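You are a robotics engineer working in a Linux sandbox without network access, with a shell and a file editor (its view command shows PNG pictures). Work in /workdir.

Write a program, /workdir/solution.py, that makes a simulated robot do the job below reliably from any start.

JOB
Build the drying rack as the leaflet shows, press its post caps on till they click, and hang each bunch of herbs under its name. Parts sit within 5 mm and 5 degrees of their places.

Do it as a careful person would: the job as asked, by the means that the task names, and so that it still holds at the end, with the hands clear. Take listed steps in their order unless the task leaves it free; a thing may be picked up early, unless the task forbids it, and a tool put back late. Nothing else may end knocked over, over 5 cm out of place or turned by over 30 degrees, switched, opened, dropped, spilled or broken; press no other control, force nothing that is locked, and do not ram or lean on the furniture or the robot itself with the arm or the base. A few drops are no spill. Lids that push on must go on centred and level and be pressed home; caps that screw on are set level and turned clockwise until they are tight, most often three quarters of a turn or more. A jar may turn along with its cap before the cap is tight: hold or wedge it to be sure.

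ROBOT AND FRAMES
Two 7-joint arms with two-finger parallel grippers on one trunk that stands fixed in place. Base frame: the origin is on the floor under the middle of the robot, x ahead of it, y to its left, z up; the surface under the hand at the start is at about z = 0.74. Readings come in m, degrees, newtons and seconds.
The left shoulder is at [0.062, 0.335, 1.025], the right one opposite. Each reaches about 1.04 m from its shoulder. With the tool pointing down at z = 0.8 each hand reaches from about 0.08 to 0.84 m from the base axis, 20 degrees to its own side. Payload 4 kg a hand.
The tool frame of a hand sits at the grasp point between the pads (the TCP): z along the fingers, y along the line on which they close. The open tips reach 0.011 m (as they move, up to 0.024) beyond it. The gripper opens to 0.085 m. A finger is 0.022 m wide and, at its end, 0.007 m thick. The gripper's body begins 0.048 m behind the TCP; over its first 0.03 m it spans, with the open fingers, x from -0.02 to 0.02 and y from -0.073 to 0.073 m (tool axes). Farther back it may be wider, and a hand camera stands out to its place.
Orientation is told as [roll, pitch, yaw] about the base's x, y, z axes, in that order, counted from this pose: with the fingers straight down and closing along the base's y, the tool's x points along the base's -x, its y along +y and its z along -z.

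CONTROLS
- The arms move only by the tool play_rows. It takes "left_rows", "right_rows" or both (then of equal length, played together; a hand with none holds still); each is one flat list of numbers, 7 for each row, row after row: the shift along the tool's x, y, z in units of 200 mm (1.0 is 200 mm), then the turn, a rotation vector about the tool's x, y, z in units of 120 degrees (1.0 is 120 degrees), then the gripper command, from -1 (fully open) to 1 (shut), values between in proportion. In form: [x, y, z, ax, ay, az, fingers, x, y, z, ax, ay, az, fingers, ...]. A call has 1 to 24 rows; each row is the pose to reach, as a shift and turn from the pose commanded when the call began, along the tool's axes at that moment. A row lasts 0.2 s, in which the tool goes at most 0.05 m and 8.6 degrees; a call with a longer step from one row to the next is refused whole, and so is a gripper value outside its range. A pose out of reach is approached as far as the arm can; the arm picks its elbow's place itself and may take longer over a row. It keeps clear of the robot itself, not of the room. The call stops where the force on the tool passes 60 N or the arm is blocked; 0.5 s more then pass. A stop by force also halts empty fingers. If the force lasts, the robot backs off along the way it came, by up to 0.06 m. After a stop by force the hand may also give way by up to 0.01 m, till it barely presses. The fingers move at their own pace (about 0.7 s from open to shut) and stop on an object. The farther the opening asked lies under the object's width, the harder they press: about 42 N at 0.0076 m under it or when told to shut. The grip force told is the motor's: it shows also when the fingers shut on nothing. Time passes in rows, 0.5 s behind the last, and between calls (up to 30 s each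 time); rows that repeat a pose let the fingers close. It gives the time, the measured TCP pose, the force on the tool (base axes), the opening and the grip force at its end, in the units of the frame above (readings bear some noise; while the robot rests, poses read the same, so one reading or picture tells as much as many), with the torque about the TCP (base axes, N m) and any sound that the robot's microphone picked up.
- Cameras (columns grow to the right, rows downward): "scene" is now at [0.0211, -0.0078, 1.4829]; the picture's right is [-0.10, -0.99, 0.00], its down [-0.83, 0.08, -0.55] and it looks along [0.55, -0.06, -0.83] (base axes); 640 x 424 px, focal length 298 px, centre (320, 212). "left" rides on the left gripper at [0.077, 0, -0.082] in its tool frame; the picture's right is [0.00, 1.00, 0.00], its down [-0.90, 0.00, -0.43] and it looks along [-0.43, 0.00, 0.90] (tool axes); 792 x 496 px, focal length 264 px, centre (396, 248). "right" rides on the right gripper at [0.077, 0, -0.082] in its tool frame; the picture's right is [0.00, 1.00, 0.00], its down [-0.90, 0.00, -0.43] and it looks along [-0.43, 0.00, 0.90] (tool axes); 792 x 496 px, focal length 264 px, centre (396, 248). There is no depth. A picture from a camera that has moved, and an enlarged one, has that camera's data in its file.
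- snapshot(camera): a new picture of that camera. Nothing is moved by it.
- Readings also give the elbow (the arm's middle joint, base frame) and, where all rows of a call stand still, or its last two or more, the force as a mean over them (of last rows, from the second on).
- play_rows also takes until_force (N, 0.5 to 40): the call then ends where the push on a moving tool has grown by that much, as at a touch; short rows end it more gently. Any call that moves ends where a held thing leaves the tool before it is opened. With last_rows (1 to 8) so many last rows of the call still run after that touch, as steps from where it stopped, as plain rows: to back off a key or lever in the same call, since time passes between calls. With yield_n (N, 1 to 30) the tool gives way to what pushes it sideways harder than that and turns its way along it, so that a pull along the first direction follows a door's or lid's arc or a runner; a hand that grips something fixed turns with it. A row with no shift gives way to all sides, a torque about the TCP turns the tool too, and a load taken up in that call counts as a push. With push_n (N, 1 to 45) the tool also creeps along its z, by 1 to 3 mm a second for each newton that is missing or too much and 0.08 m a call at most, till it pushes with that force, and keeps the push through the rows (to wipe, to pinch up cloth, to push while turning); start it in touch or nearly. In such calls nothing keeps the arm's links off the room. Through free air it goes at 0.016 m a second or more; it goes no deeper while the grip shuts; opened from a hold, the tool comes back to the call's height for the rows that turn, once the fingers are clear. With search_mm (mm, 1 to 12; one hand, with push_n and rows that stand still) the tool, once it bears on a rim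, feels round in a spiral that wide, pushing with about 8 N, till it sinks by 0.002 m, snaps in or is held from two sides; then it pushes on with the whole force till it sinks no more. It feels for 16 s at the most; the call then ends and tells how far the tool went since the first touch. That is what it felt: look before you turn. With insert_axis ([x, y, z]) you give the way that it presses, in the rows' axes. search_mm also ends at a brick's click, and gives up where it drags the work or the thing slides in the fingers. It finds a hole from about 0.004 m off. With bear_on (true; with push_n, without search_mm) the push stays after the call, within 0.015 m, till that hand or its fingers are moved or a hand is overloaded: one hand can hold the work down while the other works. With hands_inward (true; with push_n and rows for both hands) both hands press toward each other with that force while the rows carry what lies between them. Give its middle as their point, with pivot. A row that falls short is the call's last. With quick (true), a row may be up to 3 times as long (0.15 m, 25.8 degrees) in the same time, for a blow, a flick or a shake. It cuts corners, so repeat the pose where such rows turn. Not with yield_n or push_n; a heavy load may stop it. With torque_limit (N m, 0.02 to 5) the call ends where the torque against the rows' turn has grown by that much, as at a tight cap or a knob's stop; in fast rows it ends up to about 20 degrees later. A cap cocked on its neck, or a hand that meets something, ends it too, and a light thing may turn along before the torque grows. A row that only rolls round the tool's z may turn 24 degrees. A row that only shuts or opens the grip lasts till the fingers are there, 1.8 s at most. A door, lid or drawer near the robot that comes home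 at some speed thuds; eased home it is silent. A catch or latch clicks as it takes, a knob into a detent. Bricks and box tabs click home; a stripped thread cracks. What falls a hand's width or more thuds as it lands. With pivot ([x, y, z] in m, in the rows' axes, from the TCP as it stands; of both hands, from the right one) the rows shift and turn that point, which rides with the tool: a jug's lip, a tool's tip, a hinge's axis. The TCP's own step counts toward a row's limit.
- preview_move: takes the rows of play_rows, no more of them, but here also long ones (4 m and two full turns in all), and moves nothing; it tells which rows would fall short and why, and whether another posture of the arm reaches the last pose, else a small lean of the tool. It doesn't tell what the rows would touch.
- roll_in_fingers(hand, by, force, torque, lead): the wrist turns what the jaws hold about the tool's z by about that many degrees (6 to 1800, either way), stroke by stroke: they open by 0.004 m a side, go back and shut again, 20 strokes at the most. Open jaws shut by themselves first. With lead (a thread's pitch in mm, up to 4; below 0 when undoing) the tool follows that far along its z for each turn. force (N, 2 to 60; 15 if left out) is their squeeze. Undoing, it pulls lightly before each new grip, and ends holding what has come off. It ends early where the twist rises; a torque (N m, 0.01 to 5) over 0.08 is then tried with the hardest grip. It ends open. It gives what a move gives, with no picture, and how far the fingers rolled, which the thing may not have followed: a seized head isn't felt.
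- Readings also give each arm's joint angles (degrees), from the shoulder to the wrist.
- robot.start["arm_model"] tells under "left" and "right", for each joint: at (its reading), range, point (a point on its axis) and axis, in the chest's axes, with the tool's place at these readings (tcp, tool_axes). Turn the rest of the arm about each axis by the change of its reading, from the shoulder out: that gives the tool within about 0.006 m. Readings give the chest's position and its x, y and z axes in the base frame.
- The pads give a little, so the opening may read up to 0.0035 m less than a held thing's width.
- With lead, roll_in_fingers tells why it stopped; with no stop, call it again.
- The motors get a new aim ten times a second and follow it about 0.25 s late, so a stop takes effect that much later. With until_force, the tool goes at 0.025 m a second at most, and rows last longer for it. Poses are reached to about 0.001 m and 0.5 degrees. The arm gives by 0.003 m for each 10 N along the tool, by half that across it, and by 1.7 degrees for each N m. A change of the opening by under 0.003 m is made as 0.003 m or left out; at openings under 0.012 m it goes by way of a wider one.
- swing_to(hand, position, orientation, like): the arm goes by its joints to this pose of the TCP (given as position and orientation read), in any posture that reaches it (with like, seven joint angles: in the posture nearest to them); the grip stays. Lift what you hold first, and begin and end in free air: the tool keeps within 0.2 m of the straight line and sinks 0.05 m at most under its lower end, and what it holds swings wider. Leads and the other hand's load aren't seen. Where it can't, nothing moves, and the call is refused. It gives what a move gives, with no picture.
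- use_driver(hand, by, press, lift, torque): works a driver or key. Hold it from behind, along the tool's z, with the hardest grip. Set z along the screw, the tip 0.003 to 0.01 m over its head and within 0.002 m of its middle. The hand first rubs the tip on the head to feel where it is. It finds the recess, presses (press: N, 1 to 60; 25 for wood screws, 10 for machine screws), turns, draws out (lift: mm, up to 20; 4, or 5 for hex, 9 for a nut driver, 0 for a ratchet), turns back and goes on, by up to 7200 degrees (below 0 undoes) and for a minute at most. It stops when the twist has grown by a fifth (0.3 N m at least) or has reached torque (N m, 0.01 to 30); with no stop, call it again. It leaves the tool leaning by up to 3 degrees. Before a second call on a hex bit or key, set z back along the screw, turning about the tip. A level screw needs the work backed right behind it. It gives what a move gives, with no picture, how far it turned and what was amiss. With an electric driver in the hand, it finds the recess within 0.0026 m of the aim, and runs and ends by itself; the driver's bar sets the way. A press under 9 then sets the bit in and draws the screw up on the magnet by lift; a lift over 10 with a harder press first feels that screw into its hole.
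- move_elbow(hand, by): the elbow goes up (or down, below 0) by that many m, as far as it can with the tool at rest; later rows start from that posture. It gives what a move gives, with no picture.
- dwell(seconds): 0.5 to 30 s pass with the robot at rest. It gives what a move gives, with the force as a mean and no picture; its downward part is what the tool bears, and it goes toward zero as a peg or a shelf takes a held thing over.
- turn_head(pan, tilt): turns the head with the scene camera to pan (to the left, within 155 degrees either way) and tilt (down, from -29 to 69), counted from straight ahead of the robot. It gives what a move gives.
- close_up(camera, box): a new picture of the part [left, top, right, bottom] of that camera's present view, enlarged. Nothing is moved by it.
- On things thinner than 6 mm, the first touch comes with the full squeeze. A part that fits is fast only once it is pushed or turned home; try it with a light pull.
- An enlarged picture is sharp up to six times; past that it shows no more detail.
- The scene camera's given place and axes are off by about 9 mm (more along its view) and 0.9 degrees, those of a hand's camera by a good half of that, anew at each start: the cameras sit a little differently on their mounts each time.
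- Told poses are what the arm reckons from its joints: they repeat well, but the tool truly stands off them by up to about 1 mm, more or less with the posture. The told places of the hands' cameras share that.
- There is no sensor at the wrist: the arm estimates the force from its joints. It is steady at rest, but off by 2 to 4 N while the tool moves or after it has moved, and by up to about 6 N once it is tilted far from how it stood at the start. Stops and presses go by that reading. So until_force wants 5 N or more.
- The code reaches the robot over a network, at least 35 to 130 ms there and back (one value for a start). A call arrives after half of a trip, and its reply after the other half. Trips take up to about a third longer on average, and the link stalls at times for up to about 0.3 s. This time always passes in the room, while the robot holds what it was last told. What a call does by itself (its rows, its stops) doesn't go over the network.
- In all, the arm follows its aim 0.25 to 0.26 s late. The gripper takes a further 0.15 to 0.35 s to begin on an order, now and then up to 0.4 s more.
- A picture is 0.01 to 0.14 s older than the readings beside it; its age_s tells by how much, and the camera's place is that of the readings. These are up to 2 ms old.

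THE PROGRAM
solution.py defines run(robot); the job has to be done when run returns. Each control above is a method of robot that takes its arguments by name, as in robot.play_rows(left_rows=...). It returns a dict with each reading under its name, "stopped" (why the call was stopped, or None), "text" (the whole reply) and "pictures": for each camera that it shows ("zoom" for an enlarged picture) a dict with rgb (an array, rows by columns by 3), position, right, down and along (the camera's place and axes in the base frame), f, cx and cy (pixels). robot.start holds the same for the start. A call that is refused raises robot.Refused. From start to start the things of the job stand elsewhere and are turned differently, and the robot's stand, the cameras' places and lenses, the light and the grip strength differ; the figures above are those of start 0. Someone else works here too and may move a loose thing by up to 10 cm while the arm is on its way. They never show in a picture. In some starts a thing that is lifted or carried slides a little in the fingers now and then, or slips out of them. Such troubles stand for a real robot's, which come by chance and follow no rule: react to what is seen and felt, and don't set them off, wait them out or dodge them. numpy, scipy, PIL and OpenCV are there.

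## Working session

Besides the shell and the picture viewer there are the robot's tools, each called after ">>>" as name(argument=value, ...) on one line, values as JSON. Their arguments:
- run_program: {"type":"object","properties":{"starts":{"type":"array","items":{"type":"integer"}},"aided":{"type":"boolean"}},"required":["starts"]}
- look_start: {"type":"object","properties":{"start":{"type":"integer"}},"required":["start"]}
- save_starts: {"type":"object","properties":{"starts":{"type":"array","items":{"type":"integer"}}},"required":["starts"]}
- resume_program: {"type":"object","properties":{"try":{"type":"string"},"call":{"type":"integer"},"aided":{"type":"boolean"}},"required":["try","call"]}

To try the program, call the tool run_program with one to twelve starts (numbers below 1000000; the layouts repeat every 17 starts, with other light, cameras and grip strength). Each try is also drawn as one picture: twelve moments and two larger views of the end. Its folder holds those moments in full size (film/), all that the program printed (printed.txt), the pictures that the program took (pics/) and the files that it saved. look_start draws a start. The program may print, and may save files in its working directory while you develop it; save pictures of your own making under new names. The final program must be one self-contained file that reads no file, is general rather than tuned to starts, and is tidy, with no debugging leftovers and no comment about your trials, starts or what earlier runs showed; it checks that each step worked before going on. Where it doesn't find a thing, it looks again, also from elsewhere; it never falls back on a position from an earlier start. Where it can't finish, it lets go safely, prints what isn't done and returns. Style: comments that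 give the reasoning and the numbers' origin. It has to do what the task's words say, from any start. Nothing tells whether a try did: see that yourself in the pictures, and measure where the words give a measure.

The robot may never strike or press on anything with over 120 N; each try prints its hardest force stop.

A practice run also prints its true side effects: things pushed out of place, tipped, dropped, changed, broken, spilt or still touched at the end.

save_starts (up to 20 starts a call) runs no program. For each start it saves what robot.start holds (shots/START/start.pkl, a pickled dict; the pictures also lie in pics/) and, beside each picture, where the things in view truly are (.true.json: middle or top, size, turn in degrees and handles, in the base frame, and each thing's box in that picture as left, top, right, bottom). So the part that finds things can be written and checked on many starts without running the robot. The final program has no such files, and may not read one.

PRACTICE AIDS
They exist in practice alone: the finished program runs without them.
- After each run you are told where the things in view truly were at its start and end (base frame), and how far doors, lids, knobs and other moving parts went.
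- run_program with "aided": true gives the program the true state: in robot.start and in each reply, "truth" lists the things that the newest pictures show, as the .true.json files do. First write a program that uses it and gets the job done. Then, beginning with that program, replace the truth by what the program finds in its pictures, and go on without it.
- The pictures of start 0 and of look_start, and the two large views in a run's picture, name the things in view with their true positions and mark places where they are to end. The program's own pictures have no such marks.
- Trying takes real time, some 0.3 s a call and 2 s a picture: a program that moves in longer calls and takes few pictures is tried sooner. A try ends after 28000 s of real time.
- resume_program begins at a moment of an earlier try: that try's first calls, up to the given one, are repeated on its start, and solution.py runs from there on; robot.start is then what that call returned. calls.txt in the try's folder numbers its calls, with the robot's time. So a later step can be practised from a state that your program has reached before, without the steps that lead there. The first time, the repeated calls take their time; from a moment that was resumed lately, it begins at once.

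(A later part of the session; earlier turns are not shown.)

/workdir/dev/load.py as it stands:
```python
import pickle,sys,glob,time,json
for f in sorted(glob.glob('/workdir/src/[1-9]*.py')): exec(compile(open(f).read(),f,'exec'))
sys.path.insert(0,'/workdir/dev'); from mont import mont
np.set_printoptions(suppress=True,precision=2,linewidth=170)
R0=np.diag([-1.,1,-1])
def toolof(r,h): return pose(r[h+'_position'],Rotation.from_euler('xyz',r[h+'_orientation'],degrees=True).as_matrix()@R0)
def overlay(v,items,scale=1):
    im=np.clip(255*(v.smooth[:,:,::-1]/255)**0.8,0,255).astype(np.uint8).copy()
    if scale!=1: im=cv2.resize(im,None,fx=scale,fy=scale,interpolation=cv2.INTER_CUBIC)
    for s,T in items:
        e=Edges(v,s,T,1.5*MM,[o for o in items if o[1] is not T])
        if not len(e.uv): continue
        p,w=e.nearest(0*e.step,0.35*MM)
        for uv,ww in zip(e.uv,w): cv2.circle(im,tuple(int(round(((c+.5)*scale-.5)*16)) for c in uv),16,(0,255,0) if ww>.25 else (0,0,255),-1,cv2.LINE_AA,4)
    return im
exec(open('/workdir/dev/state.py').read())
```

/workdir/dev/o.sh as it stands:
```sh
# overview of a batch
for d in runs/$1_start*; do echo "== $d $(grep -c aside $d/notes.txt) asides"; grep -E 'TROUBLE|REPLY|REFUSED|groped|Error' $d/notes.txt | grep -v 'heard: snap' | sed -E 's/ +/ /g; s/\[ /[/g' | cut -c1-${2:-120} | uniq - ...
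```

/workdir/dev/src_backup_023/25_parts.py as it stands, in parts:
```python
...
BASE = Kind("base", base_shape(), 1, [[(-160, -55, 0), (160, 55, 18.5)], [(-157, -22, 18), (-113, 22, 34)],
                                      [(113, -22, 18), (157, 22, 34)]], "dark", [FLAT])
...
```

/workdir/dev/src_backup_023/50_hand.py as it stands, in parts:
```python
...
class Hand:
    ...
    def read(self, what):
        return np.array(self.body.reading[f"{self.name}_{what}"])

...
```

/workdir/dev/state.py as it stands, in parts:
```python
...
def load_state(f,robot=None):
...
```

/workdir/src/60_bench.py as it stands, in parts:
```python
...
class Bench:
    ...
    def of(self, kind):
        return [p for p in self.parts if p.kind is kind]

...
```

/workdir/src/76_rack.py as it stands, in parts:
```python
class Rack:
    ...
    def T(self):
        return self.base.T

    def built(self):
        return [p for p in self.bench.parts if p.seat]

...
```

>>> run_program(starts=[80,84,83,73,82,71,72,75])

```text
start 80: the program ran to its end; ended at 1264 s after 726 calls; force stops 0; side effects: none; picture: runs/026_start80/film.png
truly, at the start (base frame, m): rack base middle [0.774, 0.092, 0.757], turned -88.0 degrees; rack post middle [0.498, 0.105, 0.75], turned 82.0 degrees; drying screen middle [0.666, 0.349, 0.748], turned 0.0 degrees; wooden key middle [0.631, -0.373, 0.746], turned -143.0 degrees; wooden key middle [0.705, -0.352, 0.746], turned -5.0 degrees; rack post middle [0.553, 0.1, 0.75], turned 90.0 degrees; drying screen middle [0.655, 0.459, 0.748], turned 0.0 degrees; wooden key middle [0.567, -0.407, 0.746], turned 175.0 degrees; wooden key middle [0.597, -0.295, 0.746], turned 109.0 degrees; lavender bunch middle [0.743,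 -0.178, 0.752], turned -83.0 degrees; marigold bunch middle [0.575, -0.111, 0.752], turned -97.0 degrees; mint bunch middle [0.79, -0.244, 0.752], turned -95.0 degrees; rose bunch middle [0.586, -0.23, 0.752], turned -91.0 degrees; chamomile bunch middle [0.724, -0.119, 0.752], turned -92.0 degrees; cornflower bunch middle [0.579, -0.171, 0.752], turned -87.0 degrees; peg rail middle [0.636, 0.105, 0.749], turned -80.0 degrees
truly, at the end (base frame, m): rack base middle [0.588, 0.091, 0.757], turned -99.0 degrees; rack post middle [0.567, -0.042, 0.879], turned 81.0 degrees; drying screen middle [0.589, 0.091, 0.81], turned -99.0 degrees; wooden key middle [0.563, -0.042, 0.796], turned -99.0 degrees; wooden key middle [0.604, 0.225, 0.838], turned -99.0 degrees; rack post middle [0.608, 0.224, 0.879], turned 81.0 degrees; drying screen middle [0.588, 0.092, 0.852], turned -98.0 degrees; wooden key middle [0.604, 0.225, 0.796], turned -99.0 degrees; wooden key middle [0.563, -0.042, 0.838], turned -99.0 degrees; lavender bunch middle [0.574, 0.192, 0.94], turned -99.0 degrees; marigold bunch middle [0.568, 0.153, 0.94], turned -99.0 degrees; mint bunch middle [0.561, 0.115, 0.94], turned -98.0 degrees; rose bunch middle [0.555, 0.076, 0.94], turned -98.0 degrees; chamomile bunch middle [0.549, 0.038, 0.94], turned -97.0 degrees; cornflower bunch middle [0.545, -0.002, 0.94], turned -98.0 degrees; peg rail middle [0.569, 0.094, 0.994], turned -99.0 degrees
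The rack is built and the herbs are hung.
real 1316 cpu 159 calls 726 {'t': 1264.1, 'pics': 255, 'base': 0}

start 84: the program ran to its end; ended at 1298 s after 748 calls; force stops 0; side effects: none; picture: runs/026_start84/film.png
truly, at the start (base frame, m): rack base middle [0.849, -0.039, 0.757], turned -166.0 degrees; rack post middle [0.431, -0.09, 0.75], turned 91.0 degrees; drying screen middle [0.584, 0.196, 0.748], turned 1.0 degrees; wooden key middle [0.463, -0.477, 0.746], turned 129.0 degrees; wooden key middle [0.582, -0.586, 0.746], turned 14.0 degrees; rack post middle [0.482, -0.094, 0.75], turned 92.0 degrees; drying screen middle [0.605, 0.309, 0.748], turned 0.0 degrees; wooden key middle [0.596, -0.45, 0.746], turned -140.0 degrees; wooden key middle [0.708, -0.529, 0.746], turned 141.0 degrees; lavender bunch middle [0.708, -0.323, 0.752], turned -84.0 degrees; marigold bunch middle [0.522, -0.272, 0.752], turned -88.0 degrees; mint bunch middle [0.722, -0.431, 0.752], turned -92.0 degrees; rose bunch middle [0.562, -0.374, 0.752], turned -93.0 degrees; chamomile bunch middle [0.667, -0.261, 0.752], turned -91.0 degrees; cornflower bunch middle [0.521, -0.322, 0.752], turned -90.0 degrees; peg rail middle [0.606, -0.032, 0.749], turned -85.0 degrees
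truly, at the end (base frame, m): rack base middle [0.638, -0.031, 0.757], turned -98.0 degrees; rack post middle [0.62, -0.165, 0.879], turned 82.0 degrees; drying screen middle [0.639, -0.031, 0.81], turned -98.0 degrees; wooden key middle [0.615, -0.165, 0.796], turned -98.0 degrees; wooden key middle [0.651, 0.104, 0.838], turned -98.0 degrees; rack post middle [0.655, 0.103, 0.879], turned 82.0 degrees; drying screen middle [0.637, -0.031, 0.852], turned -97.0 degrees; wooden key middle [0.651, 0.104, 0.796], turned -98.0 degrees; wooden key middle [0.615, -0.164, 0.838], turned -98.0 degrees; lavender bunch middle [0.622, 0.069, 0.94], turned -97.0 degrees; marigold bunch middle [0.617, 0.03, 0.94], turned -97.0 degrees; mint bunch middle [0.611, -0.009, 0.94], turned -97.0 degrees; rose bunch middle [0.607, -0.048, 0.94], turned -97.0 degrees; chamomile bunch middle [0.602, -0.086, 0.94], turned 83.0 degrees; cornflower bunch middle [0.597, -0.125, 0.94], turned -97.0 degrees; peg rail middle [0.619, -0.029, 0.994], turned -97.0 degrees
The rack is built and the herbs are hung.
real 1443 cpu 169 calls 748 {'t': 1297.7, 'pics': 268, 'base': 0, 'troubles': 4}

start 83: the program ran to its end; ended at 1150 s after 710 calls; force stops 0; side effects: none; picture: runs/026_start83/film.png
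truly, at the start (base frame, m): rack base middle [0.72, 0.071, 0.757], turned -169.0 degrees; rack post middle [0.345, 0.042, 0.75], turned 82.0 degrees; drying screen middle [0.489, 0.29, 0.748], turned 4.0 degrees; wooden key middle [0.392, -0.401, 0.746], turned -177.0 degrees; wooden key middle [0.701, -0.196, 0.746], turned -139.0 degrees; rack post middle [0.403, 0.05, 0.75], turned 90.0 degrees; drying screen middle [0.505, 0.409, 0.748], turned 0.0 degrees; wooden key middle [0.448, -0.397, 0.746], turned -166.0 degrees; wooden key middle [0.465, -0.481, 0.746], turned -85.0 degrees; lavender bunch middle [0.584, -0.215, 0.752], turned -84.0 degrees; marigold bunch middle [0.401, -0.164, 0.752], turned -80.0 degrees; mint bunch middle [0.615, -0.325, 0.752], turned -115.0 degrees; rose bunch middle [0.432, -0.284, 0.752], turned -89.0 degrees; chamomile bunch middle [0.634, -0.103, 0.752], turned -82.0 degrees; cornflower bunch middle [0.422, -0.228, 0.752], turned -93.0 degrees; peg rail middle [0.481, 0.064, 0.749], turned -87.0 degrees
truly, at the end (base frame, m): rack base middle [0.624, 0.045, 0.757], turned -100.0 degrees; rack post middle [0.601, -0.088, 0.879], turned 80.0 degrees; drying screen middle [0.624, 0.045, 0.852], turned 80.0 degrees; wooden key middle [0.597, -0.087, 0.796], turned -100.0 degrees; wooden key middle [0.596, -0.087, 0.838], turned -100.0 degrees; rack post middle [0.647, 0.178, 0.879], turned 80.0 degrees; drying screen middle [0.623, 0.046, 0.81], turned -100.0 degrees; wooden key middle [0.642, 0.179, 0.796], turned -100.0 degrees; wooden key middle [0.642, 0.179, 0.838], turned -100.0 degrees; lavender bunch middle [0.612, 0.146, 0.94], turned -100.0 degrees; marigold bunch middle [0.605, 0.108, 0.94], turned -100.0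 degrees; mint bunch middle [0.599, 0.069, 0.94], turned -100.0 degrees; rose bunch middle [0.591, 0.031, 0.94], turned -98.0 degrees; chamomile bunch middle [0.586, -0.007, 0.94], turned -99.0 degrees; cornflower bunch middle [0.578, -0.046, 0.94], turned -98.0 degrees; peg rail middle [0.605, 0.049, 0.994], turned -100.0 degrees
The rack is built and the herbs are hung.
real 1250 cpu 158 calls 710 {'t': 1150.2, 'pics': 262, 'base': 0, 'troubles': 1}

start 73: the program ran to its end; ended at 1243 s after 744 calls; force stops 0; side effects: none; picture: runs/026_start73/film.png
truly, at the start (base frame, m): rack base middle [0.794, 0.055, 0.757], turned -81.0 degrees; rack post middle [0.497, 0.096, 0.75], turned 90.0 degrees; drying screen middle [0.683, 0.297, 0.748], turned 1.0 degrees; wooden key middle [0.644, -0.309, 0.746], turned -155.0 degrees; wooden key middle [0.587, -0.453, 0.746], turned -8.0 degrees; rack post middle [0.548, 0.023, 0.75], turned 95.0 degrees; drying screen middle [0.663, 0.413, 0.748], turned 0.0 degrees; wooden key middle [0.837, -0.387, 0.746], turned -78.0 degrees; wooden key middle [0.741, -0.394, 0.746], turned -86.0 degrees; lavender bunch middle [0.772, -0.228, 0.752], turned -84.0 degrees; marigold bunch middle [0.555, -0.171, 0.752], turned -87.0 degrees; mint bunch middle [0.76, -0.282, 0.752], turned -90.0 degrees; rose bunch middle [0.542, -0.322, 0.752], turned -119.0 degrees; chamomile bunch middle [0.724, -0.166, 0.752], turned -94.0 degrees; cornflower bunch middle [0.595, -0.229, 0.752], turned -84.0 degrees; peg rail middle [0.641, 0.032, 0.749], turned -90.0 degrees
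truly, at the end (base frame, m): rack base middle [0.635, 0.027, 0.757], turned -85.0 degrees; rack post middle [0.623, 0.161, 0.879], turned 95.0 degrees; drying screen middle [0.634, 0.028, 0.81], turned -85.0 degrees; wooden key middle [0.619, 0.161, 0.796], turned -85.0 degrees; wooden key middle [0.619, 0.161, 0.838], turned -85.0 degrees; rack post middle [0.646, -0.108, 0.879], turned 95.0 degrees; drying screen middle [0.635, 0.026, 0.852], turned -85.0 degrees; wooden key middle [0.641, -0.108, 0.838], turned -84.0 degrees; wooden key middle [0.641, -0.108, 0.796], turned -85.0 degrees; lavender bunch middle [0.598, 0.122, 0.94], turned -85.0 degrees; marigold bunch middle [0.602, 0.083, 0.94], turned -85.0 degrees; mint bunch middle [0.605, 0.044, 0.94], turned -85.0 degrees; rose bunch middle [0.608, 0.005, 0.94], turned -85.0 degrees; chamomile bunch middle [0.615, -0.033, 0.94], turned -85.0 degrees; cornflower bunch middle [0.615, -0.073, 0.94], turned -84.0 degrees; peg rail middle [0.616, 0.026, 0.994], turned -85.0 degrees
The rack is built and the herbs are hung.
real 1409 cpu 170 calls 744 {'t': 1243.0, 'pics': 274, 'base': 0}

start 82: the program ran to its end; ended at 1180 s after 688 calls; force stops 0; side effects: none; picture: runs/026_start82/film.png
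truly, at the start (base frame, m): rack base middle [0.712, 0.048, 0.757], turned -101.0 degrees; rack post middle [0.455, 0.029, 0.75], turned 90.0 degrees; drying screen middle [0.63, 0.298, 0.748], turned 1.0 degrees; wooden key middle [0.601, -0.343, 0.746], turned -82.0 degrees; wooden key middle [0.765, -0.377, 0.746], turned -155.0 degrees; rack post middle [0.499, 0.034, 0.75], turned 89.0 degrees; drying screen middle [0.69, 0.429, 0.748], turned -2.0 degrees; wooden key middle [0.749, -0.479, 0.746], turned -118.0 degrees; wooden key middle [0.502, -0.405, 0.746], turned -57.0 degrees; lavender bunch middle [0.665, -0.218, 0.752], turned -88.0 degrees; marigold bunch middle [0.504, -0.149, 0.752], turned -91.0 degrees; mint bunch middle [0.666, -0.282, 0.752], turned -100.0 degrees; rose bunch middle [0.52, -0.285, 0.752], turned -89.0 degrees; chamomile bunch middle [0.695, -0.159, 0.752], turned -96.0 degrees; cornflower bunch middle [0.482, -0.213, 0.752], turned -101.0 degrees; peg rail middle [0.573, 0.051, 0.749], turned -88.0 degrees
truly, at the end (base frame, m): rack base middle [0.616, 0.049, 0.757], turned -96.0 degrees; rack post middle [0.602, -0.086, 0.879], turned 84.0 degrees; drying screen middle [0.616, 0.049, 0.81], turned -96.0 degrees; wooden key middle [0.626, 0.184, 0.838], turned -96.0 degrees; wooden key middle [0.626, 0.184, 0.796], turned -97.0 degrees; rack post middle [0.63, 0.183, 0.879], turned 84.0 degrees; drying screen middle [0.617, 0.048, 0.852], turned -96.0 degrees; wooden key middle [0.597, -0.085, 0.796], turned -97.0 degrees; wooden key middle [0.597, -0.085, 0.838], turned -97.0 degrees; lavender bunch middle [0.599, 0.149, 0.94], turned -96.0 degrees; marigold bunch middle [0.594, 0.11, 0.94], turned -96.0 degrees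; mint bunch middle [0.59, 0.072, 0.94], turned -96.0 degrees; rose bunch middle [0.585, 0.033, 0.94], turned -95.0 degrees; chamomile bunch middle [0.58, -0.006, 0.94], turned -96.0 degrees; cornflower bunch middle [0.577, -0.044, 0.94], turned -95.0 degrees; peg rail middle [0.597, 0.051, 0.994], turned -96.0 degrees
The rack is built and the herbs are hung.
real 1273 cpu 164 calls 688 {'t': 1180.1, 'pics': 255, 'base': 0, 'troubles': 3}

start 71: the program ran to its end; ended at 1301 s after 629 calls; force stops 1, the hardest at 60 N; side effects: rack marigold on the floor; rack chamomile is still touched; picture: runs/026_start71/film.png
truly, at the start (base frame, m): rack base middle [0.664, -0.047, 0.757], turned -93.0 degrees; rack post middle [0.371, -0.065, 0.75], turned 90.0 degrees; drying screen middle [0.537, 0.189, 0.748], turned -3.0 degrees; wooden key middle [0.585, -0.451, 0.746], turned 104.0 degrees; wooden key middle [0.486, -0.57, 0.746], turned 142.0 degrees; rack post middle [0.421, -0.037, 0.75], turned 89.0 degrees; drying screen middle [0.629, 0.324, 0.748], turned 1.0 degrees; wooden key middle [0.636, -0.586, 0.746], turned -19.0 degrees; wooden key middle [0.387, -0.496, 0.746], turned 96.0 degrees; lavender bunch middle [0.628, -0.331, 0.752], turned -88.0 degrees; marigold bunch middle [0.444, -0.268, 0.752], turned -85.0 degrees; mint bunch middle [0.641, -0.397, 0.752], turned -88.0 degrees; rose bunch middle [0.492, -0.395, 0.752], turned -85.0 degrees; chamomile bunch middle [0.689, -0.244, 0.752], turned -91.0 degrees; cornflower bunch middle [0.473, -0.336, 0.752], turned -89.0 degrees; peg rail middle [0.517, -0.076, 0.749], turned -91.0 degrees
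truly, at the end (base frame, m): rack base middle [0.355, -0.401, 0.757], turned -110.0 degrees; rack post middle [0.309, -0.528, 0.879], turned 70.0 degrees; drying screen middle [0.356, -0.403, 0.852], turned 70.0 degrees; wooden key middle [0.304, -0.526, 0.838], turned -111.0 degrees; wooden key middle [0.389, -0.271, 0.796], turned -110.0 degrees; rack post middle [0.4, -0.277, 0.879], turned 70.0 degrees; drying screen middle [0.356, -0.402, 0.81], turned -110.0 degrees; wooden key middle [0.39, -0.272, 0.838], turned -111.0 degrees; wooden key middle [0.304, -0.526, 0.796], turned -110.0 degrees; lavender bunch middle [0.449, -0.632, 0.755], turned -138.0 degrees; marigold bunch middle [0.647, -0.48, 0.012], turned -108.0 degrees; mint bunch middle [0.641, -0.397, 0.752], turned -88.0 degrees; rose bunch middle [0.492, -0.4, 0.752], turned -59.0 degrees; chamomile bunch middle [0.306, -0.503, 1.069], turned -130.0 degrees; cornflower bunch middle [0.417, -0.447, 0.752], turned -20.0 degrees; peg rail middle [0.325, -0.393, 0.978], turned -116.0 degrees
real 1906 cpu 640 calls 629 {'t': 1300.9, 'pics': 229, 'base': 0, 'troubles': 11}

start 72: the program ran to its end; ended at 1324 s after 729 calls; force stops 0; side effects: none; picture: runs/026_start72/film.png
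truly, at the start (base frame, m): rack base middle [0.625, -0.115, 0.757], turned -88.0 degrees; rack post middle [0.349, -0.135, 0.75], turned 87.0 degrees; drying screen middle [0.621, 0.145, 0.748], turned 3.0 degrees; wooden key middle [0.427, -0.54, 0.746], turned 179.0 degrees; wooden key middle [0.522, -0.498, 0.746], turned -87.0 degrees; rack post middle [0.4, -0.12, 0.75], turned 89.0 degrees; drying screen middle [0.514, 0.28, 0.748], turned -6.0 degrees; wooden key middle [0.49, -0.632, 0.746], turned -123.0 degrees; wooden key middle [0.599, -0.613, 0.746], turned -173.0 degrees; lavender bunch middle [0.6, -0.371, 0.752], turned -97.0 degrees; marigold bunch middle [0.438, -0.303, 0.752], turned -90.0 degrees; mint bunch middle [0.583, -0.439, 0.752], turned -86.0 degrees; rose bunch middle [0.416, -0.441, 0.752], turned -83.0 degrees; chamomile bunch middle [0.587, -0.314, 0.752], turned -88.0 degrees; cornflower bunch middle [0.41, -0.376, 0.752], turned -95.0 degrees; peg rail middle [0.476, -0.083, 0.749], turned -88.0 degrees
truly, at the end (base frame, m): rack base middle [0.592, -0.097, 0.757], turned -88.0 degrees; rack post middle [0.596, -0.232, 0.879], turned 92.0 degrees; drying screen middle [0.593, -0.097, 0.81], turned 92.0 degrees; wooden key middle [0.583, 0.038, 0.796], turned -88.0 degrees; wooden key middle [0.591, -0.232, 0.838], turned -88.0 degrees; rack post middle [0.587, 0.038, 0.879], turned 92.0 degrees; drying screen middle [0.592, -0.098, 0.852], turned -88.0 degrees; wooden key middle [0.582, 0.038, 0.838], turned -89.0 degrees; wooden key middle [0.591, -0.232, 0.796], turned -89.0 degrees; lavender bunch middle [0.561, 0.0, 0.94], turned -88.0 degrees; marigold bunch middle [0.562, -0.039, 0.94], turned -88.0 degrees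; mint bunch middle [0.562, -0.078, 0.94], turned -88.0 degrees; rose bunch middle [0.564, -0.117, 0.94], turned -88.0 degrees; chamomile bunch middle [0.564, -0.156, 0.94], turned -88.0 degrees; cornflower bunch middle [0.567, -0.195, 0.94], turned -87.0 degrees; peg rail middle [0.573, -0.097, 0.994], turned -88.0 degrees
The rack is built and the herbs are hung.
real 1427 cpu 172 calls 729 {'t': 1323.5, 'pics': 259, 'base': 0}

start 75: the program ran to its end; ended at 1228 s after 715 calls; force stops 0; side effects: none; picture: runs/026_start75/film.png
truly, at the start (base frame, m): rack base middle [0.712, -0.009, 0.757], turned -93.0 degrees; rack post middle [0.448, -0.012, 0.75], turned 92.0 degrees; drying screen middle [0.676, 0.234, 0.748], turned -177.0 degrees; wooden key middle [0.531, -0.484, 0.746], turned -10.0 degrees; wooden key middle [0.724, -0.531, 0.746], turned 138.0 degrees; rack post middle [0.493, -0.018, 0.75], turned 90.0 degrees; drying screen middle [0.62, 0.381, 0.748], turned 5.0 degrees; wooden key middle [0.464, -0.464, 0.746], turned 127.0 degrees; wooden key middle [0.639, -0.445, 0.746], turned -131.0 degrees; lavender bunch middle [0.682, -0.267, 0.752], turned -91.0 degrees; marigold bunch middle [0.525, -0.212, 0.752], turned -91.0 degrees; mint bunch middle [0.666, -0.355, 0.752], turned -98.0 degrees; rose bunch middle [0.506, -0.35, 0.752], turned -92.0 degrees; chamomile bunch middle [0.684, -0.215, 0.752], turned -87.0 degrees; cornflower bunch middle [0.541, -0.295, 0.752], turned -92.0 degrees; peg rail middle [0.576, -0.014, 0.749], turned -91.0 degrees
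truly, at the end (base frame, m): rack base middle [0.653, -0.001, 0.757], turned -94.0 degrees; rack post middle [0.643, -0.135, 0.879], turned 86.0 degrees; drying screen middle [0.654, -0.002, 0.852], turned -94.0 degrees; wooden key middle [0.658, 0.134, 0.838], turned -94.0 degrees; wooden key middle [0.639, -0.135, 0.838], turned -94.0 degrees; rack post middle [0.663, 0.134, 0.879], turned 86.0 degrees; drying screen middle [0.653, -0.002, 0.81], turned -94.0 degrees; wooden key middle [0.658, 0.135, 0.796], turned -94.0 degrees; wooden key middle [0.639, -0.135, 0.796], turned -94.0 degrees; lavender bunch middle [0.632, 0.099, 0.94], turned -94.0 degrees; marigold bunch middle [0.63, 0.06, 0.94], turned -94.0 degrees; mint bunch middle [0.626, 0.021, 0.94], turned -94.0 degrees; rose bunch middle [0.623, -0.018, 0.94], turned -94.0 degrees; chamomile bunch middle [0.62, -0.056, 0.94], turned -93.0 degrees; cornflower bunch middle [0.619, -0.095, 0.94], turned -94.0 degrees; peg rail middle [0.634, 0.001, 0.994], turned -94.0 degrees
The rack is built and the herbs are hung.
real 1353 cpu 171 calls 715 {'t': 1227.9, 'pics': 259, 'base': 0, 'troubles': 3}
```

```bash
cd /workdir && bash dev/o.sh 026 170 | tail -60; cat dev/f.sh
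```

```text
== runs/026_start71 4 asides
1 [490 845s] TROUBLE the bunch is not where it lay
2 [501 861s] TROUBLE the right arm finds no way
1 [566 952s] TROUBLE the bunch sits too askew in the fingers
1 [568 968s] REPLY heard: pop, pop
1 [572 976s] REPLY stopped in row 1 (right hand): the force on the tool passed its limit at 60 N (the readings are from after the stop); the commanded pose is now the measu
1 [577 983s] TROUBLE the bunch is not where it lay
1 [595 1020s] TROUBLE not found: bunch
1 [611 1052s] REPLY heard: thud, thud | stopped in row 23 (right hand): the arm was blocked (hand on something outside); the commanded pose is now the measured one
1 [611 1052s] TROUBLE the right arm was held up on its way
2 [612 1056s] REPLY heard: thud
4 [617 1099s] TROUBLE the rack can't be found
== runs/026_start72 3 asides
== runs/026_start73 1 asides
1 [680 1137s] REFUSED it found no way there; nothing moved
== runs/026_start75 5 asides
1 [279 508s] REPLY stopped in row 6 (right hand): the held thing left the tool; the commanded pose is now the measured one
1 [279 508s] TROUBLE the key slipped out of the right hand
2 [413 719s] TROUBLE the cap does not lie as it seemed to
== runs/026_start80 5 asides
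== runs/026_start82 3 asides
1 [358 643s] TROUBLE the cap does not lie as it seemed to
2 [602 1023s] TROUBLE the right arm finds no way
== runs/026_start83 2 asides
1 [251 447s] TROUBLE the rack has been moved
== runs/026_start84 5 asides
1 [309 559s] REPLY stopped in row 6 (right hand): the held thing left the tool; the commanded pose is now the measured one
1 [309 559s] TROUBLE the key slipped out of the right hand
2 [418 755s] TROUBLE the cap does not lie as it seemed to
1 [664 1155s] REPLY heard: thud | stopped (right hand): the held thing left the tool; the commanded pose is now the measured one | stopped (right hand): the held thing left
1 [664 1155s] TROUBLE the bunch slipped out of the right hand
f () 
{ 
    awk -v a=$2 -v b=$3 '{n=substr($1,2)+0} n>=a && n<=b' runs/$1/notes.txt | grep -vE ' rows |CHECKPOINT' | sed -E 's/ +/ /g; s/\[ /[/g' | cut -c1-${4:-150}
}
```

View /workdir/runs/026_start71/film.png

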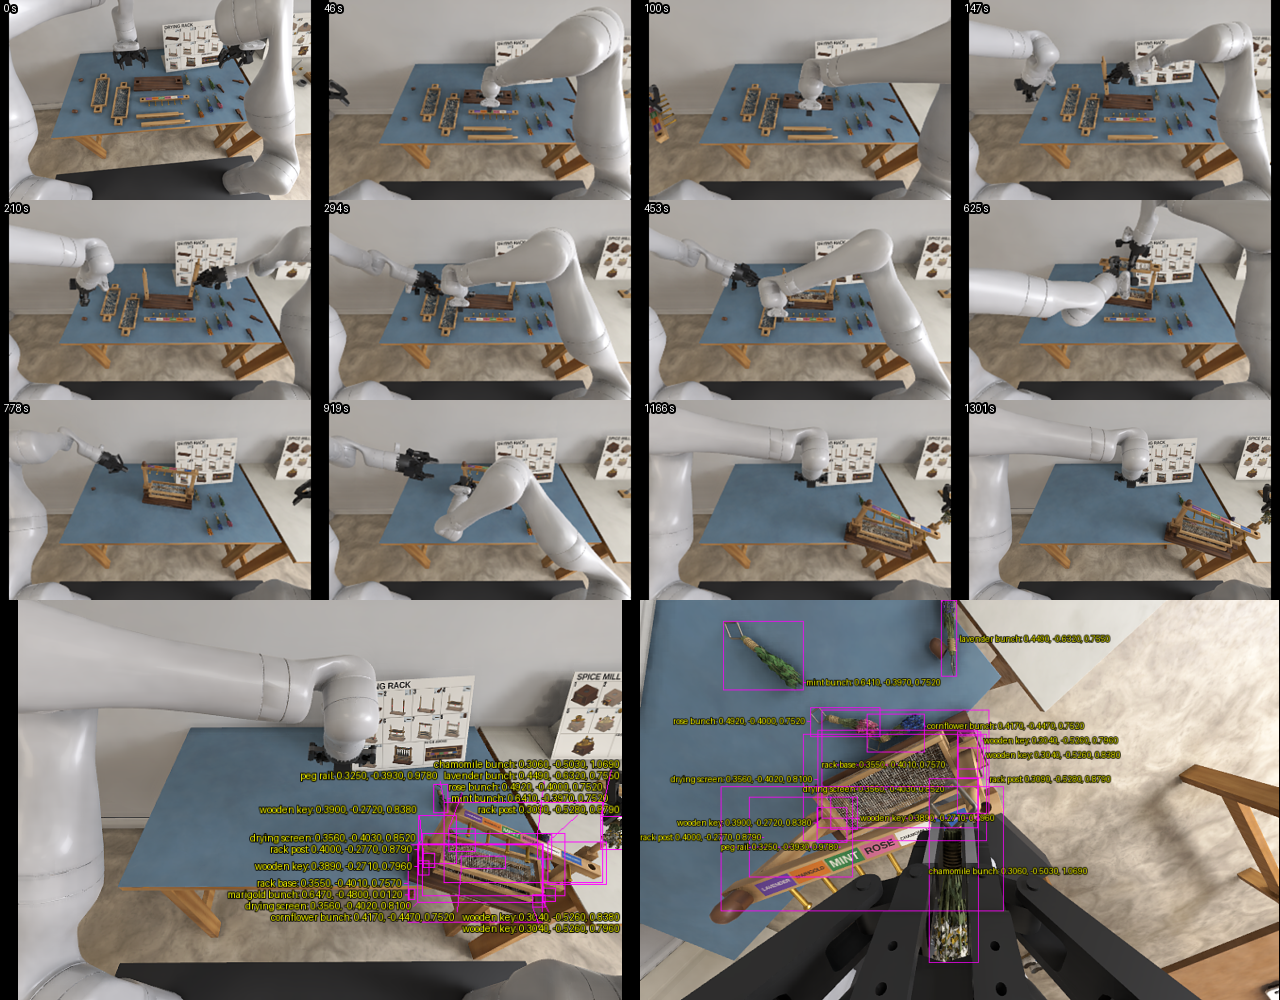

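```bash
cd /workdir && . dev/f.sh; f 026_start71 483 612 190
```

```text
[485 839s] confirm bunch 0.96 0.94 72 [0.43 5.18 0.1 -1.26 1.04 0.33]
[490 845s] others 0.52 []
[490 845s] confirm bunch 0.0 0.52 71 [14.37 -1.34 -0.84 1.16 13.78 0.17]
[490 845s] TROUBLE the bunch is not where it lay
[493 849s] bunch [0.84 0.02 0.02]
[493 849s] fill the bunch for peg 1 right 3.54 [0.71 -0.31 0.75]
[496 854s] confirm bunch 0.85 0.7 64 [1.06 5.27 -0.25 -2.11 2. -0.73]
[499 859s] took bunch 12.3 16.2 [0.8 -0.2 1.3]
[500 859s] confirm bunch 0.95 0.9 70 [-0.72 0.02 1.43 -0.18 0.81 0.77]
[501 861s] TROUBLE the right arm finds no way
[501 861s] TROUBLE the right arm finds no way
[501 861s] aside bunch 5 4.79 [0.61 -0.3 0.76]
[507 878s] confirm bunch 0.95 0.93 72 [0.25 2.04 0.19 -0.24 -0.48 -0.52]
[507 878s] fill the bunch for peg 1 right 4.28 [0.61 -0.3 0.76]
[510 881s] confirm bunch 0.93 0.9 80 [-0.12 0.1 1.01 1.42 -0.09 0.5 ]
[513 887s] took bunch 12.3 17.7 [1.1 1.1 0.4]
[514 887s] confirm bunch 0.91 0.83 83 [-0.77 -3.33 -0.74 1.1 0.78 -0.25]
[515 889s] swing right 4 [3.4 51.8 7.7 67.7 -9.9 68. -19.6] to [56.27 54.88 -17.34 95.23 104.04 88.6 -147.47] 0.85
[521 906s] watch 27 [0.9 -0.01 -0.44]
[522 906s] rack 0 0.64 853 [0.62 1.21 0.33 -0.16 0.07 -0.21]
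[524 906s] measure 2 0.64 0.5 266 [-0.14 0.03 0.66 1.85 0.57 -0.2 ] [2.6 0.77 -1. -0.22 0.03 -0.41] [-0.31 1.26 0.64]
[528 910s] measure 2 0.61 0.51 327 [-0.13 -0.08 -0.63 -2.31 -1.56 0.11] [0.64 -0.06 -0.61 -0.01 -0.01 0.05] [-0.55 1.45 0.81]
[528 910s] aim 12.0 [-0.31 0.27 -0.51]
[531 916s] pushed 12.0 12.59 [-4.1 2.3 5. ]
[533 916s] measure 2 0.63 0.48 337 [-0.08 0.04 -0.65 0.78 -0.47 -0.11] [1.1 8.16 0.57 -0.08 0.02 -0.26] [-0.61 1.44 0.91]
[533 916s] reach 12.0 21.72 [21.16 -4.94 -0.35]
[536 919s] measure 2 0.69 0.43 283 [0.04 0. 0.9 0.91 1.88 -0.09] [-2.8 5.8 0.53 0.15 0.07 0.37] [-0.41 1.42 0.86]
[539 922s] measure 2 0.65 0.46 330 [0.2 -0.01 -0.2 -2.02 -0.02 0.19] [0.57 -1.09 0.25 -0.03 -0.02 -0.04] [-0.21 1.5 0.87]
[539 922s] aim 12.0 [-0.44 0.06 0.68]
[542 927s] pushed 12.0 12.13 [-4.3 2.9 6.4]
[544 927s] measure 2 0.69 0.55 397 [-0.08 -0.09 -1.8 1.28 13.4 0.04] [-0.32 -1.43 2.12 -0.31 0. -0.36] [0.11 1.51 0.88]
[544 927s] reach 12.0 18.83 [18.59 -3.06 0.11]
[547 931s] measure 2 0.68 0.5 336 [-0.12 -0.05 -0.45 0.58 4.52 -0.22] [-0.13 -1.66 -1.4 0.4 0. 0.38] [0.3 1.62 0.91]
[551 935s] measure 2 0.64 0.59 375 [4.59 0.5 -4.8 1.99 2.97 -0.16] [0.72 -4.27 0.64 -0.05 -0.1 -0.16] [0.93 2.32 1.14]
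[551 935s] aim 12.0 [-0.8 0.77 -5.2 ]
[554 938s] measure 2 0.56 0.63 320 [2.49 -0.14 4.62 0.45 14.2 0.65] [0.05 0.81 2.5 -0.25 0.06 -0.03] [1.85 2.07 1.07]
[554 938s] aim 4.0 [4.2 -0.99 3.83]
[557 941s] measure 2 0.53 0.62 240 [3.96 0.56 -2.09 4.53 7.6 0.58] [0.46 3.78 0.99 0.01 -0.04 0.55] [1.88 1.73 1.07]
[557 941s] aim 4.0 [7.15 0.95 -3.79]
[560 947s] pushed 12.0 12.05 [0.7 1.4 1.8]
[562 947s] measure 2 0.5 0.55 356 [0.43 0. 0.56 -3.02 18.63 -1.08] [2.59 1.72 -1.78 0.09 0.03 -0.49] [1.73 1.68 1.08]
[562 947s] reach 12.0 25.29 [23.59 -11.19 -0.37]
[565 950s] measure 2 0.62 0.49 266 [-2.91 -0.5 0.11 -10.86 10.91 -1.02] [2.08 -0.97 -0.31 0.05 -0.01 0.67] [1.83 1.81 1.15]
[566 952s] TROUBLE the bunch sits too askew in the fingers
[566 952s] aside bunch 196 8.53 [0.41 -0.57 0.76]
[568 968s] REPLY heard: pop, pop
[572 976s] REPLY stopped in row 1 (right hand): the force on the tool passed its limit at 60 N (the readings are from after the stop); the commanded pose is now the measured one
[574 978s] confirm bunch 0.0 0.83 92 [10.44 -1.88 -2.52 4. 7.44 1.91]
[574 978s] fill the bunch for peg 1 right 6.25 [0.41 -0.58 0.76]
[577 983s] others 0.05 []
[577 983s] confirm bunch 0.0 0.05 59 [11.04 6.78 -4.55 -4.58 11.42 0.41]
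[577 983s] TROUBLE the bunch is not where it lay
[580 987s] bunch [0.02 0.01]
[582 990s] bunch [0.03 0.03 0.03]
[584 994s] bunch [0.03 0.03 0. ]
[587 1002s] bunch [0.03 0.03 0.03]
[587 1002s] swing left 2 [46.7 24.3 -4.5 92.2 16.5 55.3 -59.5] to [37.46 50.1 -26.83 113.53 115.13 67.55 -149.93] 0.31
[591 1011s] bunch [0.03 0.03 0.02]
[593 1016s] bunch [0.03 0.03 0.03]
[595 1020s] bunch [0.03 0. 0. ]
[595 1020s] TROUBLE not found: bunch
[598 1027s] bunch [0.04 0.03 0.02]
[600 1030s] bunch [0.03 0.03 0.02]
[602 1033s] bunch [0.58 0.03 0.02]
[602 1033s] fill the bunch for peg 1 right 4.4 [0.73 -0.33 0.75]
[605 1037s] confirm bunch 0.61 0.83 60 [1.23 5.15 0.52 -3.13 1.89 -0.21]
[608 1043s] took bunch 12.3 18.5 [1.7 -0.1 0. ]
[609 1043s] confirm bunch 0.65 0.84 63 [-0.96 0.41 1.41 -0. 0.47 0.67]
[611 1052s] REPLY heard: thud, thud | stopped in row 23 (right hand): the arm was blocked (hand on something outside); the commanded pose is now the measured one
[611 1052s] TROUBLE the right arm was held up on its way
[612 1056s] REPLY heard: thud
```

```bash
cd /workdir && ls runs/026_start71/fit_05* && python3 - <<'E'
import cv2,numpy as np
ims=[cv2.imread(f'/workdir/runs/026_start71/fit_{n:04d}.jpg') for n in (524,528,533)]
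cv2.imwrite('/workdir/pics/m.png',np.vstack(ims))
ims=[cv2.imread(f'/workdir/runs/026_start71/fit_{n:04d}.jpg') for n in (544,562,565)]
cv2.imwrite('/workdir/pics/m2.png',np.vstack(ims))
E
```

```text
runs/026_start71/fit_0522.jpg
runs/026_start71/fit_0524.jpg
runs/026_start71/fit_0528.jpg
runs/026_start71/fit_0533.jpg
runs/026_start71/fit_0536.jpg
runs/026_start71/fit_0539.jpg
runs/026_start71/fit_0544.jpg
runs/026_start71/fit_0547.jpg
runs/026_start71/fit_0551.jpg
runs/026_start71/fit_0554.jpg
runs/026_start71/fit_0557.jpg
runs/026_start71/fit_0562.jpg
runs/026_start71/fit_0565.jpg
```

View /workdir/pics/m.png

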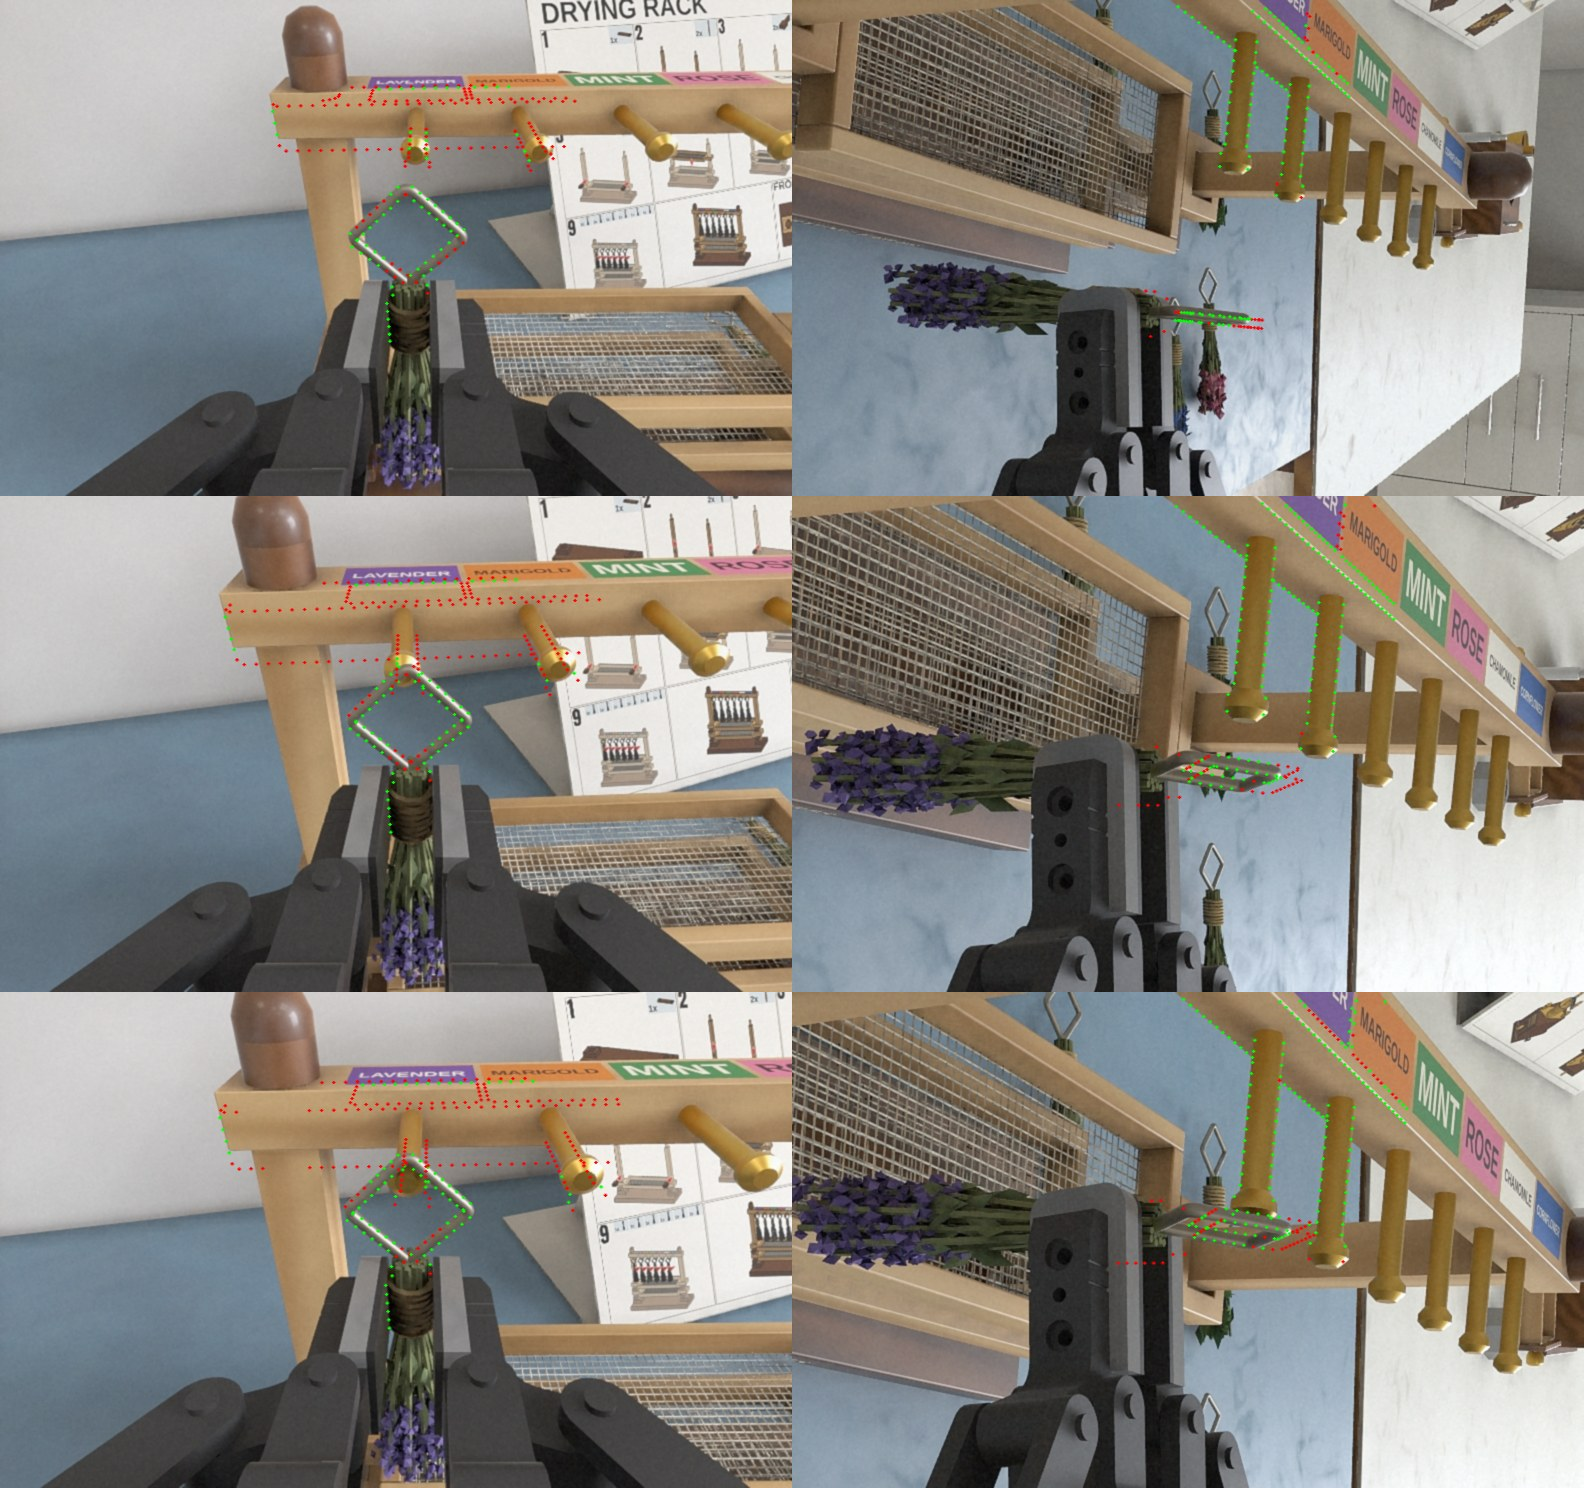

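```bash
cd /workdir && cat > /tmp/t2.py <<'E'
exec(open('/workdir/dev/replay.py').read())
d=sys.argv[1]
for f in sorted(glob.glob(d+'/state_*.pkl'),key=lambda f:int(f.split('_')[-1][:-4]))[1:]:
    B=load_state(f); b=B.bench
    if b.of(BASE): print(f.split('/')[-1],len(B.rack.built()),B.rack.T[:3,3]*1e3,np.degrees(B.rack.T[2,:2]),round(b.level*1e3,1))
E
python3 /tmp/t2.py runs/026_start71 | awk 'NR%2==1' | head -30; grep -E "pads|rough|camera" runs/026_start71/notes.txt | cut -c1-200; grep measure runs/026_start71/notes.txt | sed -E 's/ +/ /g; s/\[ /[/g' | awk 'NR%4==0' | cut -c1-170 | head -24
```

```text
state_50.pkl 0 [623.99 -47.53 741.9 ] [-0.01  0.23] 740.4
state_84.pkl 1 [621.47 -46.85 743.  ] [0.06 0.1 ] 740.4
state_125.pkl 2 [621.34 -46.46 742.92] [-0.03  0.05] 740.4
state_156.pkl 3 [624.29 -46.55 741.25] [0.18 0.08] 740.4
state_188.pkl 4 [624.24 -47.1  741.46] [-0.04 -0.34] 740.4
state_225.pkl 5 [623.83 -46.79 741.2 ] [-0.1  0. ] 740.4
state_279.pkl 6 [643.08 -44.7  741.49] [ 0.15 -0.21] 740.4
state_302.pkl 6 [643.08 -44.7  741.49] [ 0.15 -0.21] 740.4
state_338.pkl 7 [644.53 -45.64 741.21] [ 0.09 -0.28] 740.4
state_377.pkl 8 [642.82 -45.98 741.19] [-0.02  0.  ] 740.4
state_409.pkl 9 [642.55 -44.73 741.4 ] [-0.01  0.  ] 740.4
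state_444.pkl 10 [642.93 -44.97 739.89] [0.07 0.02] 740.4
state_470.pkl 11 [642.52 -44.15 739.17] [0.05 0.23] 740.4
state_490.pkl 11 [642.52 -44.15 739.17] [0.05 0.23] 740.4
state_507.pkl 11 [642.52 -44.15 739.17] [0.05 0.23] 740.4
state_566.pkl 11 [652.01 -53.25 741.37] [ 0. -0.] 740.4
state_577.pkl 11 [652.01 -53.25 741.37] [ 0. -0.] 740.4
state_610.pkl 11 [652.01 -53.25 741.37] [ 0. -0.] 740.4
state_617.pkl 11 [652.01 -53.25 741.37] [ 0. -0.] 740.4
state_625.pkl 11 [652.01 -53.25 741.37] [ 0. -0.] 740.4
[13 22s] pads 0.92 108 [-0.09  1.28  1.59]
[13 22s] pads 0.99 108 [ 3.05 -4.08  1.68]
[13 22s] rough right [ 4.24  3.64 -0.24  0.09 -0.07  0.06]
[13 22s] rough left [-1.58  2.07 -1.93  0.78  0.27  0.37]
[13 22s] camera right [ 4.41  3.2   0.42  0.03 -0.07  0.12] [0.84 0.76 0.74]
[13 22s] camera left [-1.59  1.89 -2.57  0.76  0.26  0.28] [0.84 0.76 0.74]
[13 22s] camera right [ 4.54  2.92  0.6   0.   -0.08  0.13] [0.76 0.74 0.84 0.85 0.94 0.75]
[13 22s] camera left [-1.66  1.66 -2.82  0.73  0.28  0.28] [0.76 0.74 0.84 0.85 0.94 0.75]
[77 164s] measure 2 0.94 0.56 134 [-0.09 0.06 0.12 0.2 0.01 0.03] [0.15 0.08 -0.05 0.05 -0.02 0.72] [1.09 1.49 0.49]
[110 221s] measure 2 0.93 0.63 86 [-0.07 -0.03 0.06 0.06 0.02 0.06] [0.03 0.21 0.13 -0. 0.02 0.11] [0.57 1.51 -0.13]
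[140 270s] measure 2 0.77 0.79 340 [0.55 0.1 -1.1 -0.42 0.61 0.69] [0.35 1.48 -1. -0.04 -0.12 0.14] [0.56 1.15 0.01]
[172 326s] measure 2 0.75 0.79 331 [0.33 0.16 -0.46 -0.36 3.02 0.47] [0.6 -1.02 -0.38 -0.03 0.09 -0.45] [1.2 1.09 0.04]
[206 385s] measure 2 0.91 0.72 93 [0.52 0.23 -0.01 0.07 -0.33 -0.26] [-0.26 -2.72 -0.62 0.34 0. -0.28] [-1.37 -0.86 -0.82]
[242 455s] measure 2 0.77 0.82 197 [8.03 -0.09 -4.03 -0.14 -0.25 -0.37] [0.43 -3.47 1.43 0.07 -0.06 0.4 ] [-0.34 -0.02 1.45]
[258 476s] measure 2 0.66 0.68 197 [4.57 -0.09 -2.46 -0.6 0.2 -0.08] [-0.3 36.65 -1.15 0.23 0.07 -6.6 ] [-0.73 -0.05 1.7 ]
[272 490s] measure 2 0.74 0.93 159 [0.15 0.02 -0.11 0.03 -0.44 -0.36] [0.13 0. -0.05 0. -0.03 0.04] [-0.72 0.21 2.18]
[315 561s] measure 2 0.79 0.95 193 [-0. 0.09 -0.07 0.2 0.14 0.01] [-0.02 0.04 0.1 -0.02 -0.06 -0.08] [1.11 -0.77 0.48]
[352 623s] measure 2 0.77 0.85 66 [0.02 0.06 0.09 0.06 0.04 -0. ] [0.08 -0.05 0. 0. 0. -0.04] [-0.5 -0.46 0.58]
[388 686s] measure 2 0.81 0.88 69 [0.01 0.01 0.01 -0. 0.02 0.01] [-0.23 0.09 0.11 0. 0.01 -0. ] [-0.75 0.15 0.15]
[422 741s] measure 2 0.81 0.89 446 [0.07 -0.12 -0.07 0.02 0.11 0.06] [-0.06 -0. 0.08 0.01 -0.04 -0.03] [0.32 -1.72 -0.38]
[466 810s] measure 2 0.9 0.81 345 [-0.13 -0.24 0.33 0.04 0.02 0.21] [-0.21 -0.18 0.01 0.07 0.01 0.08] [0.16 -1.73 -0.05]
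[536 919s] measure 2 0.69 0.43 283 [0.04 0. 0.9 0.91 1.88 -0.09] [-2.8 5.8 0.53 0.15 0.07 0.37] [-0.41 1.42 0.86]
[551 935s] measure 2 0.64 0.59 375 [4.59 0.5 -4.8 1.99 2.97 -0.16] [0.72 -4.27 0.64 -0.05 -0.1 -0.16] [0.93 2.32 1.14]
[565 950s] measure 2 0.62 0.49 266 [-2.91 -0.5 0.11 -10.86 10.91 -1.02] [2.08 -0.97 -0.31 0.05 -0.01 0.67] [1.83 1.81 1.15]
```

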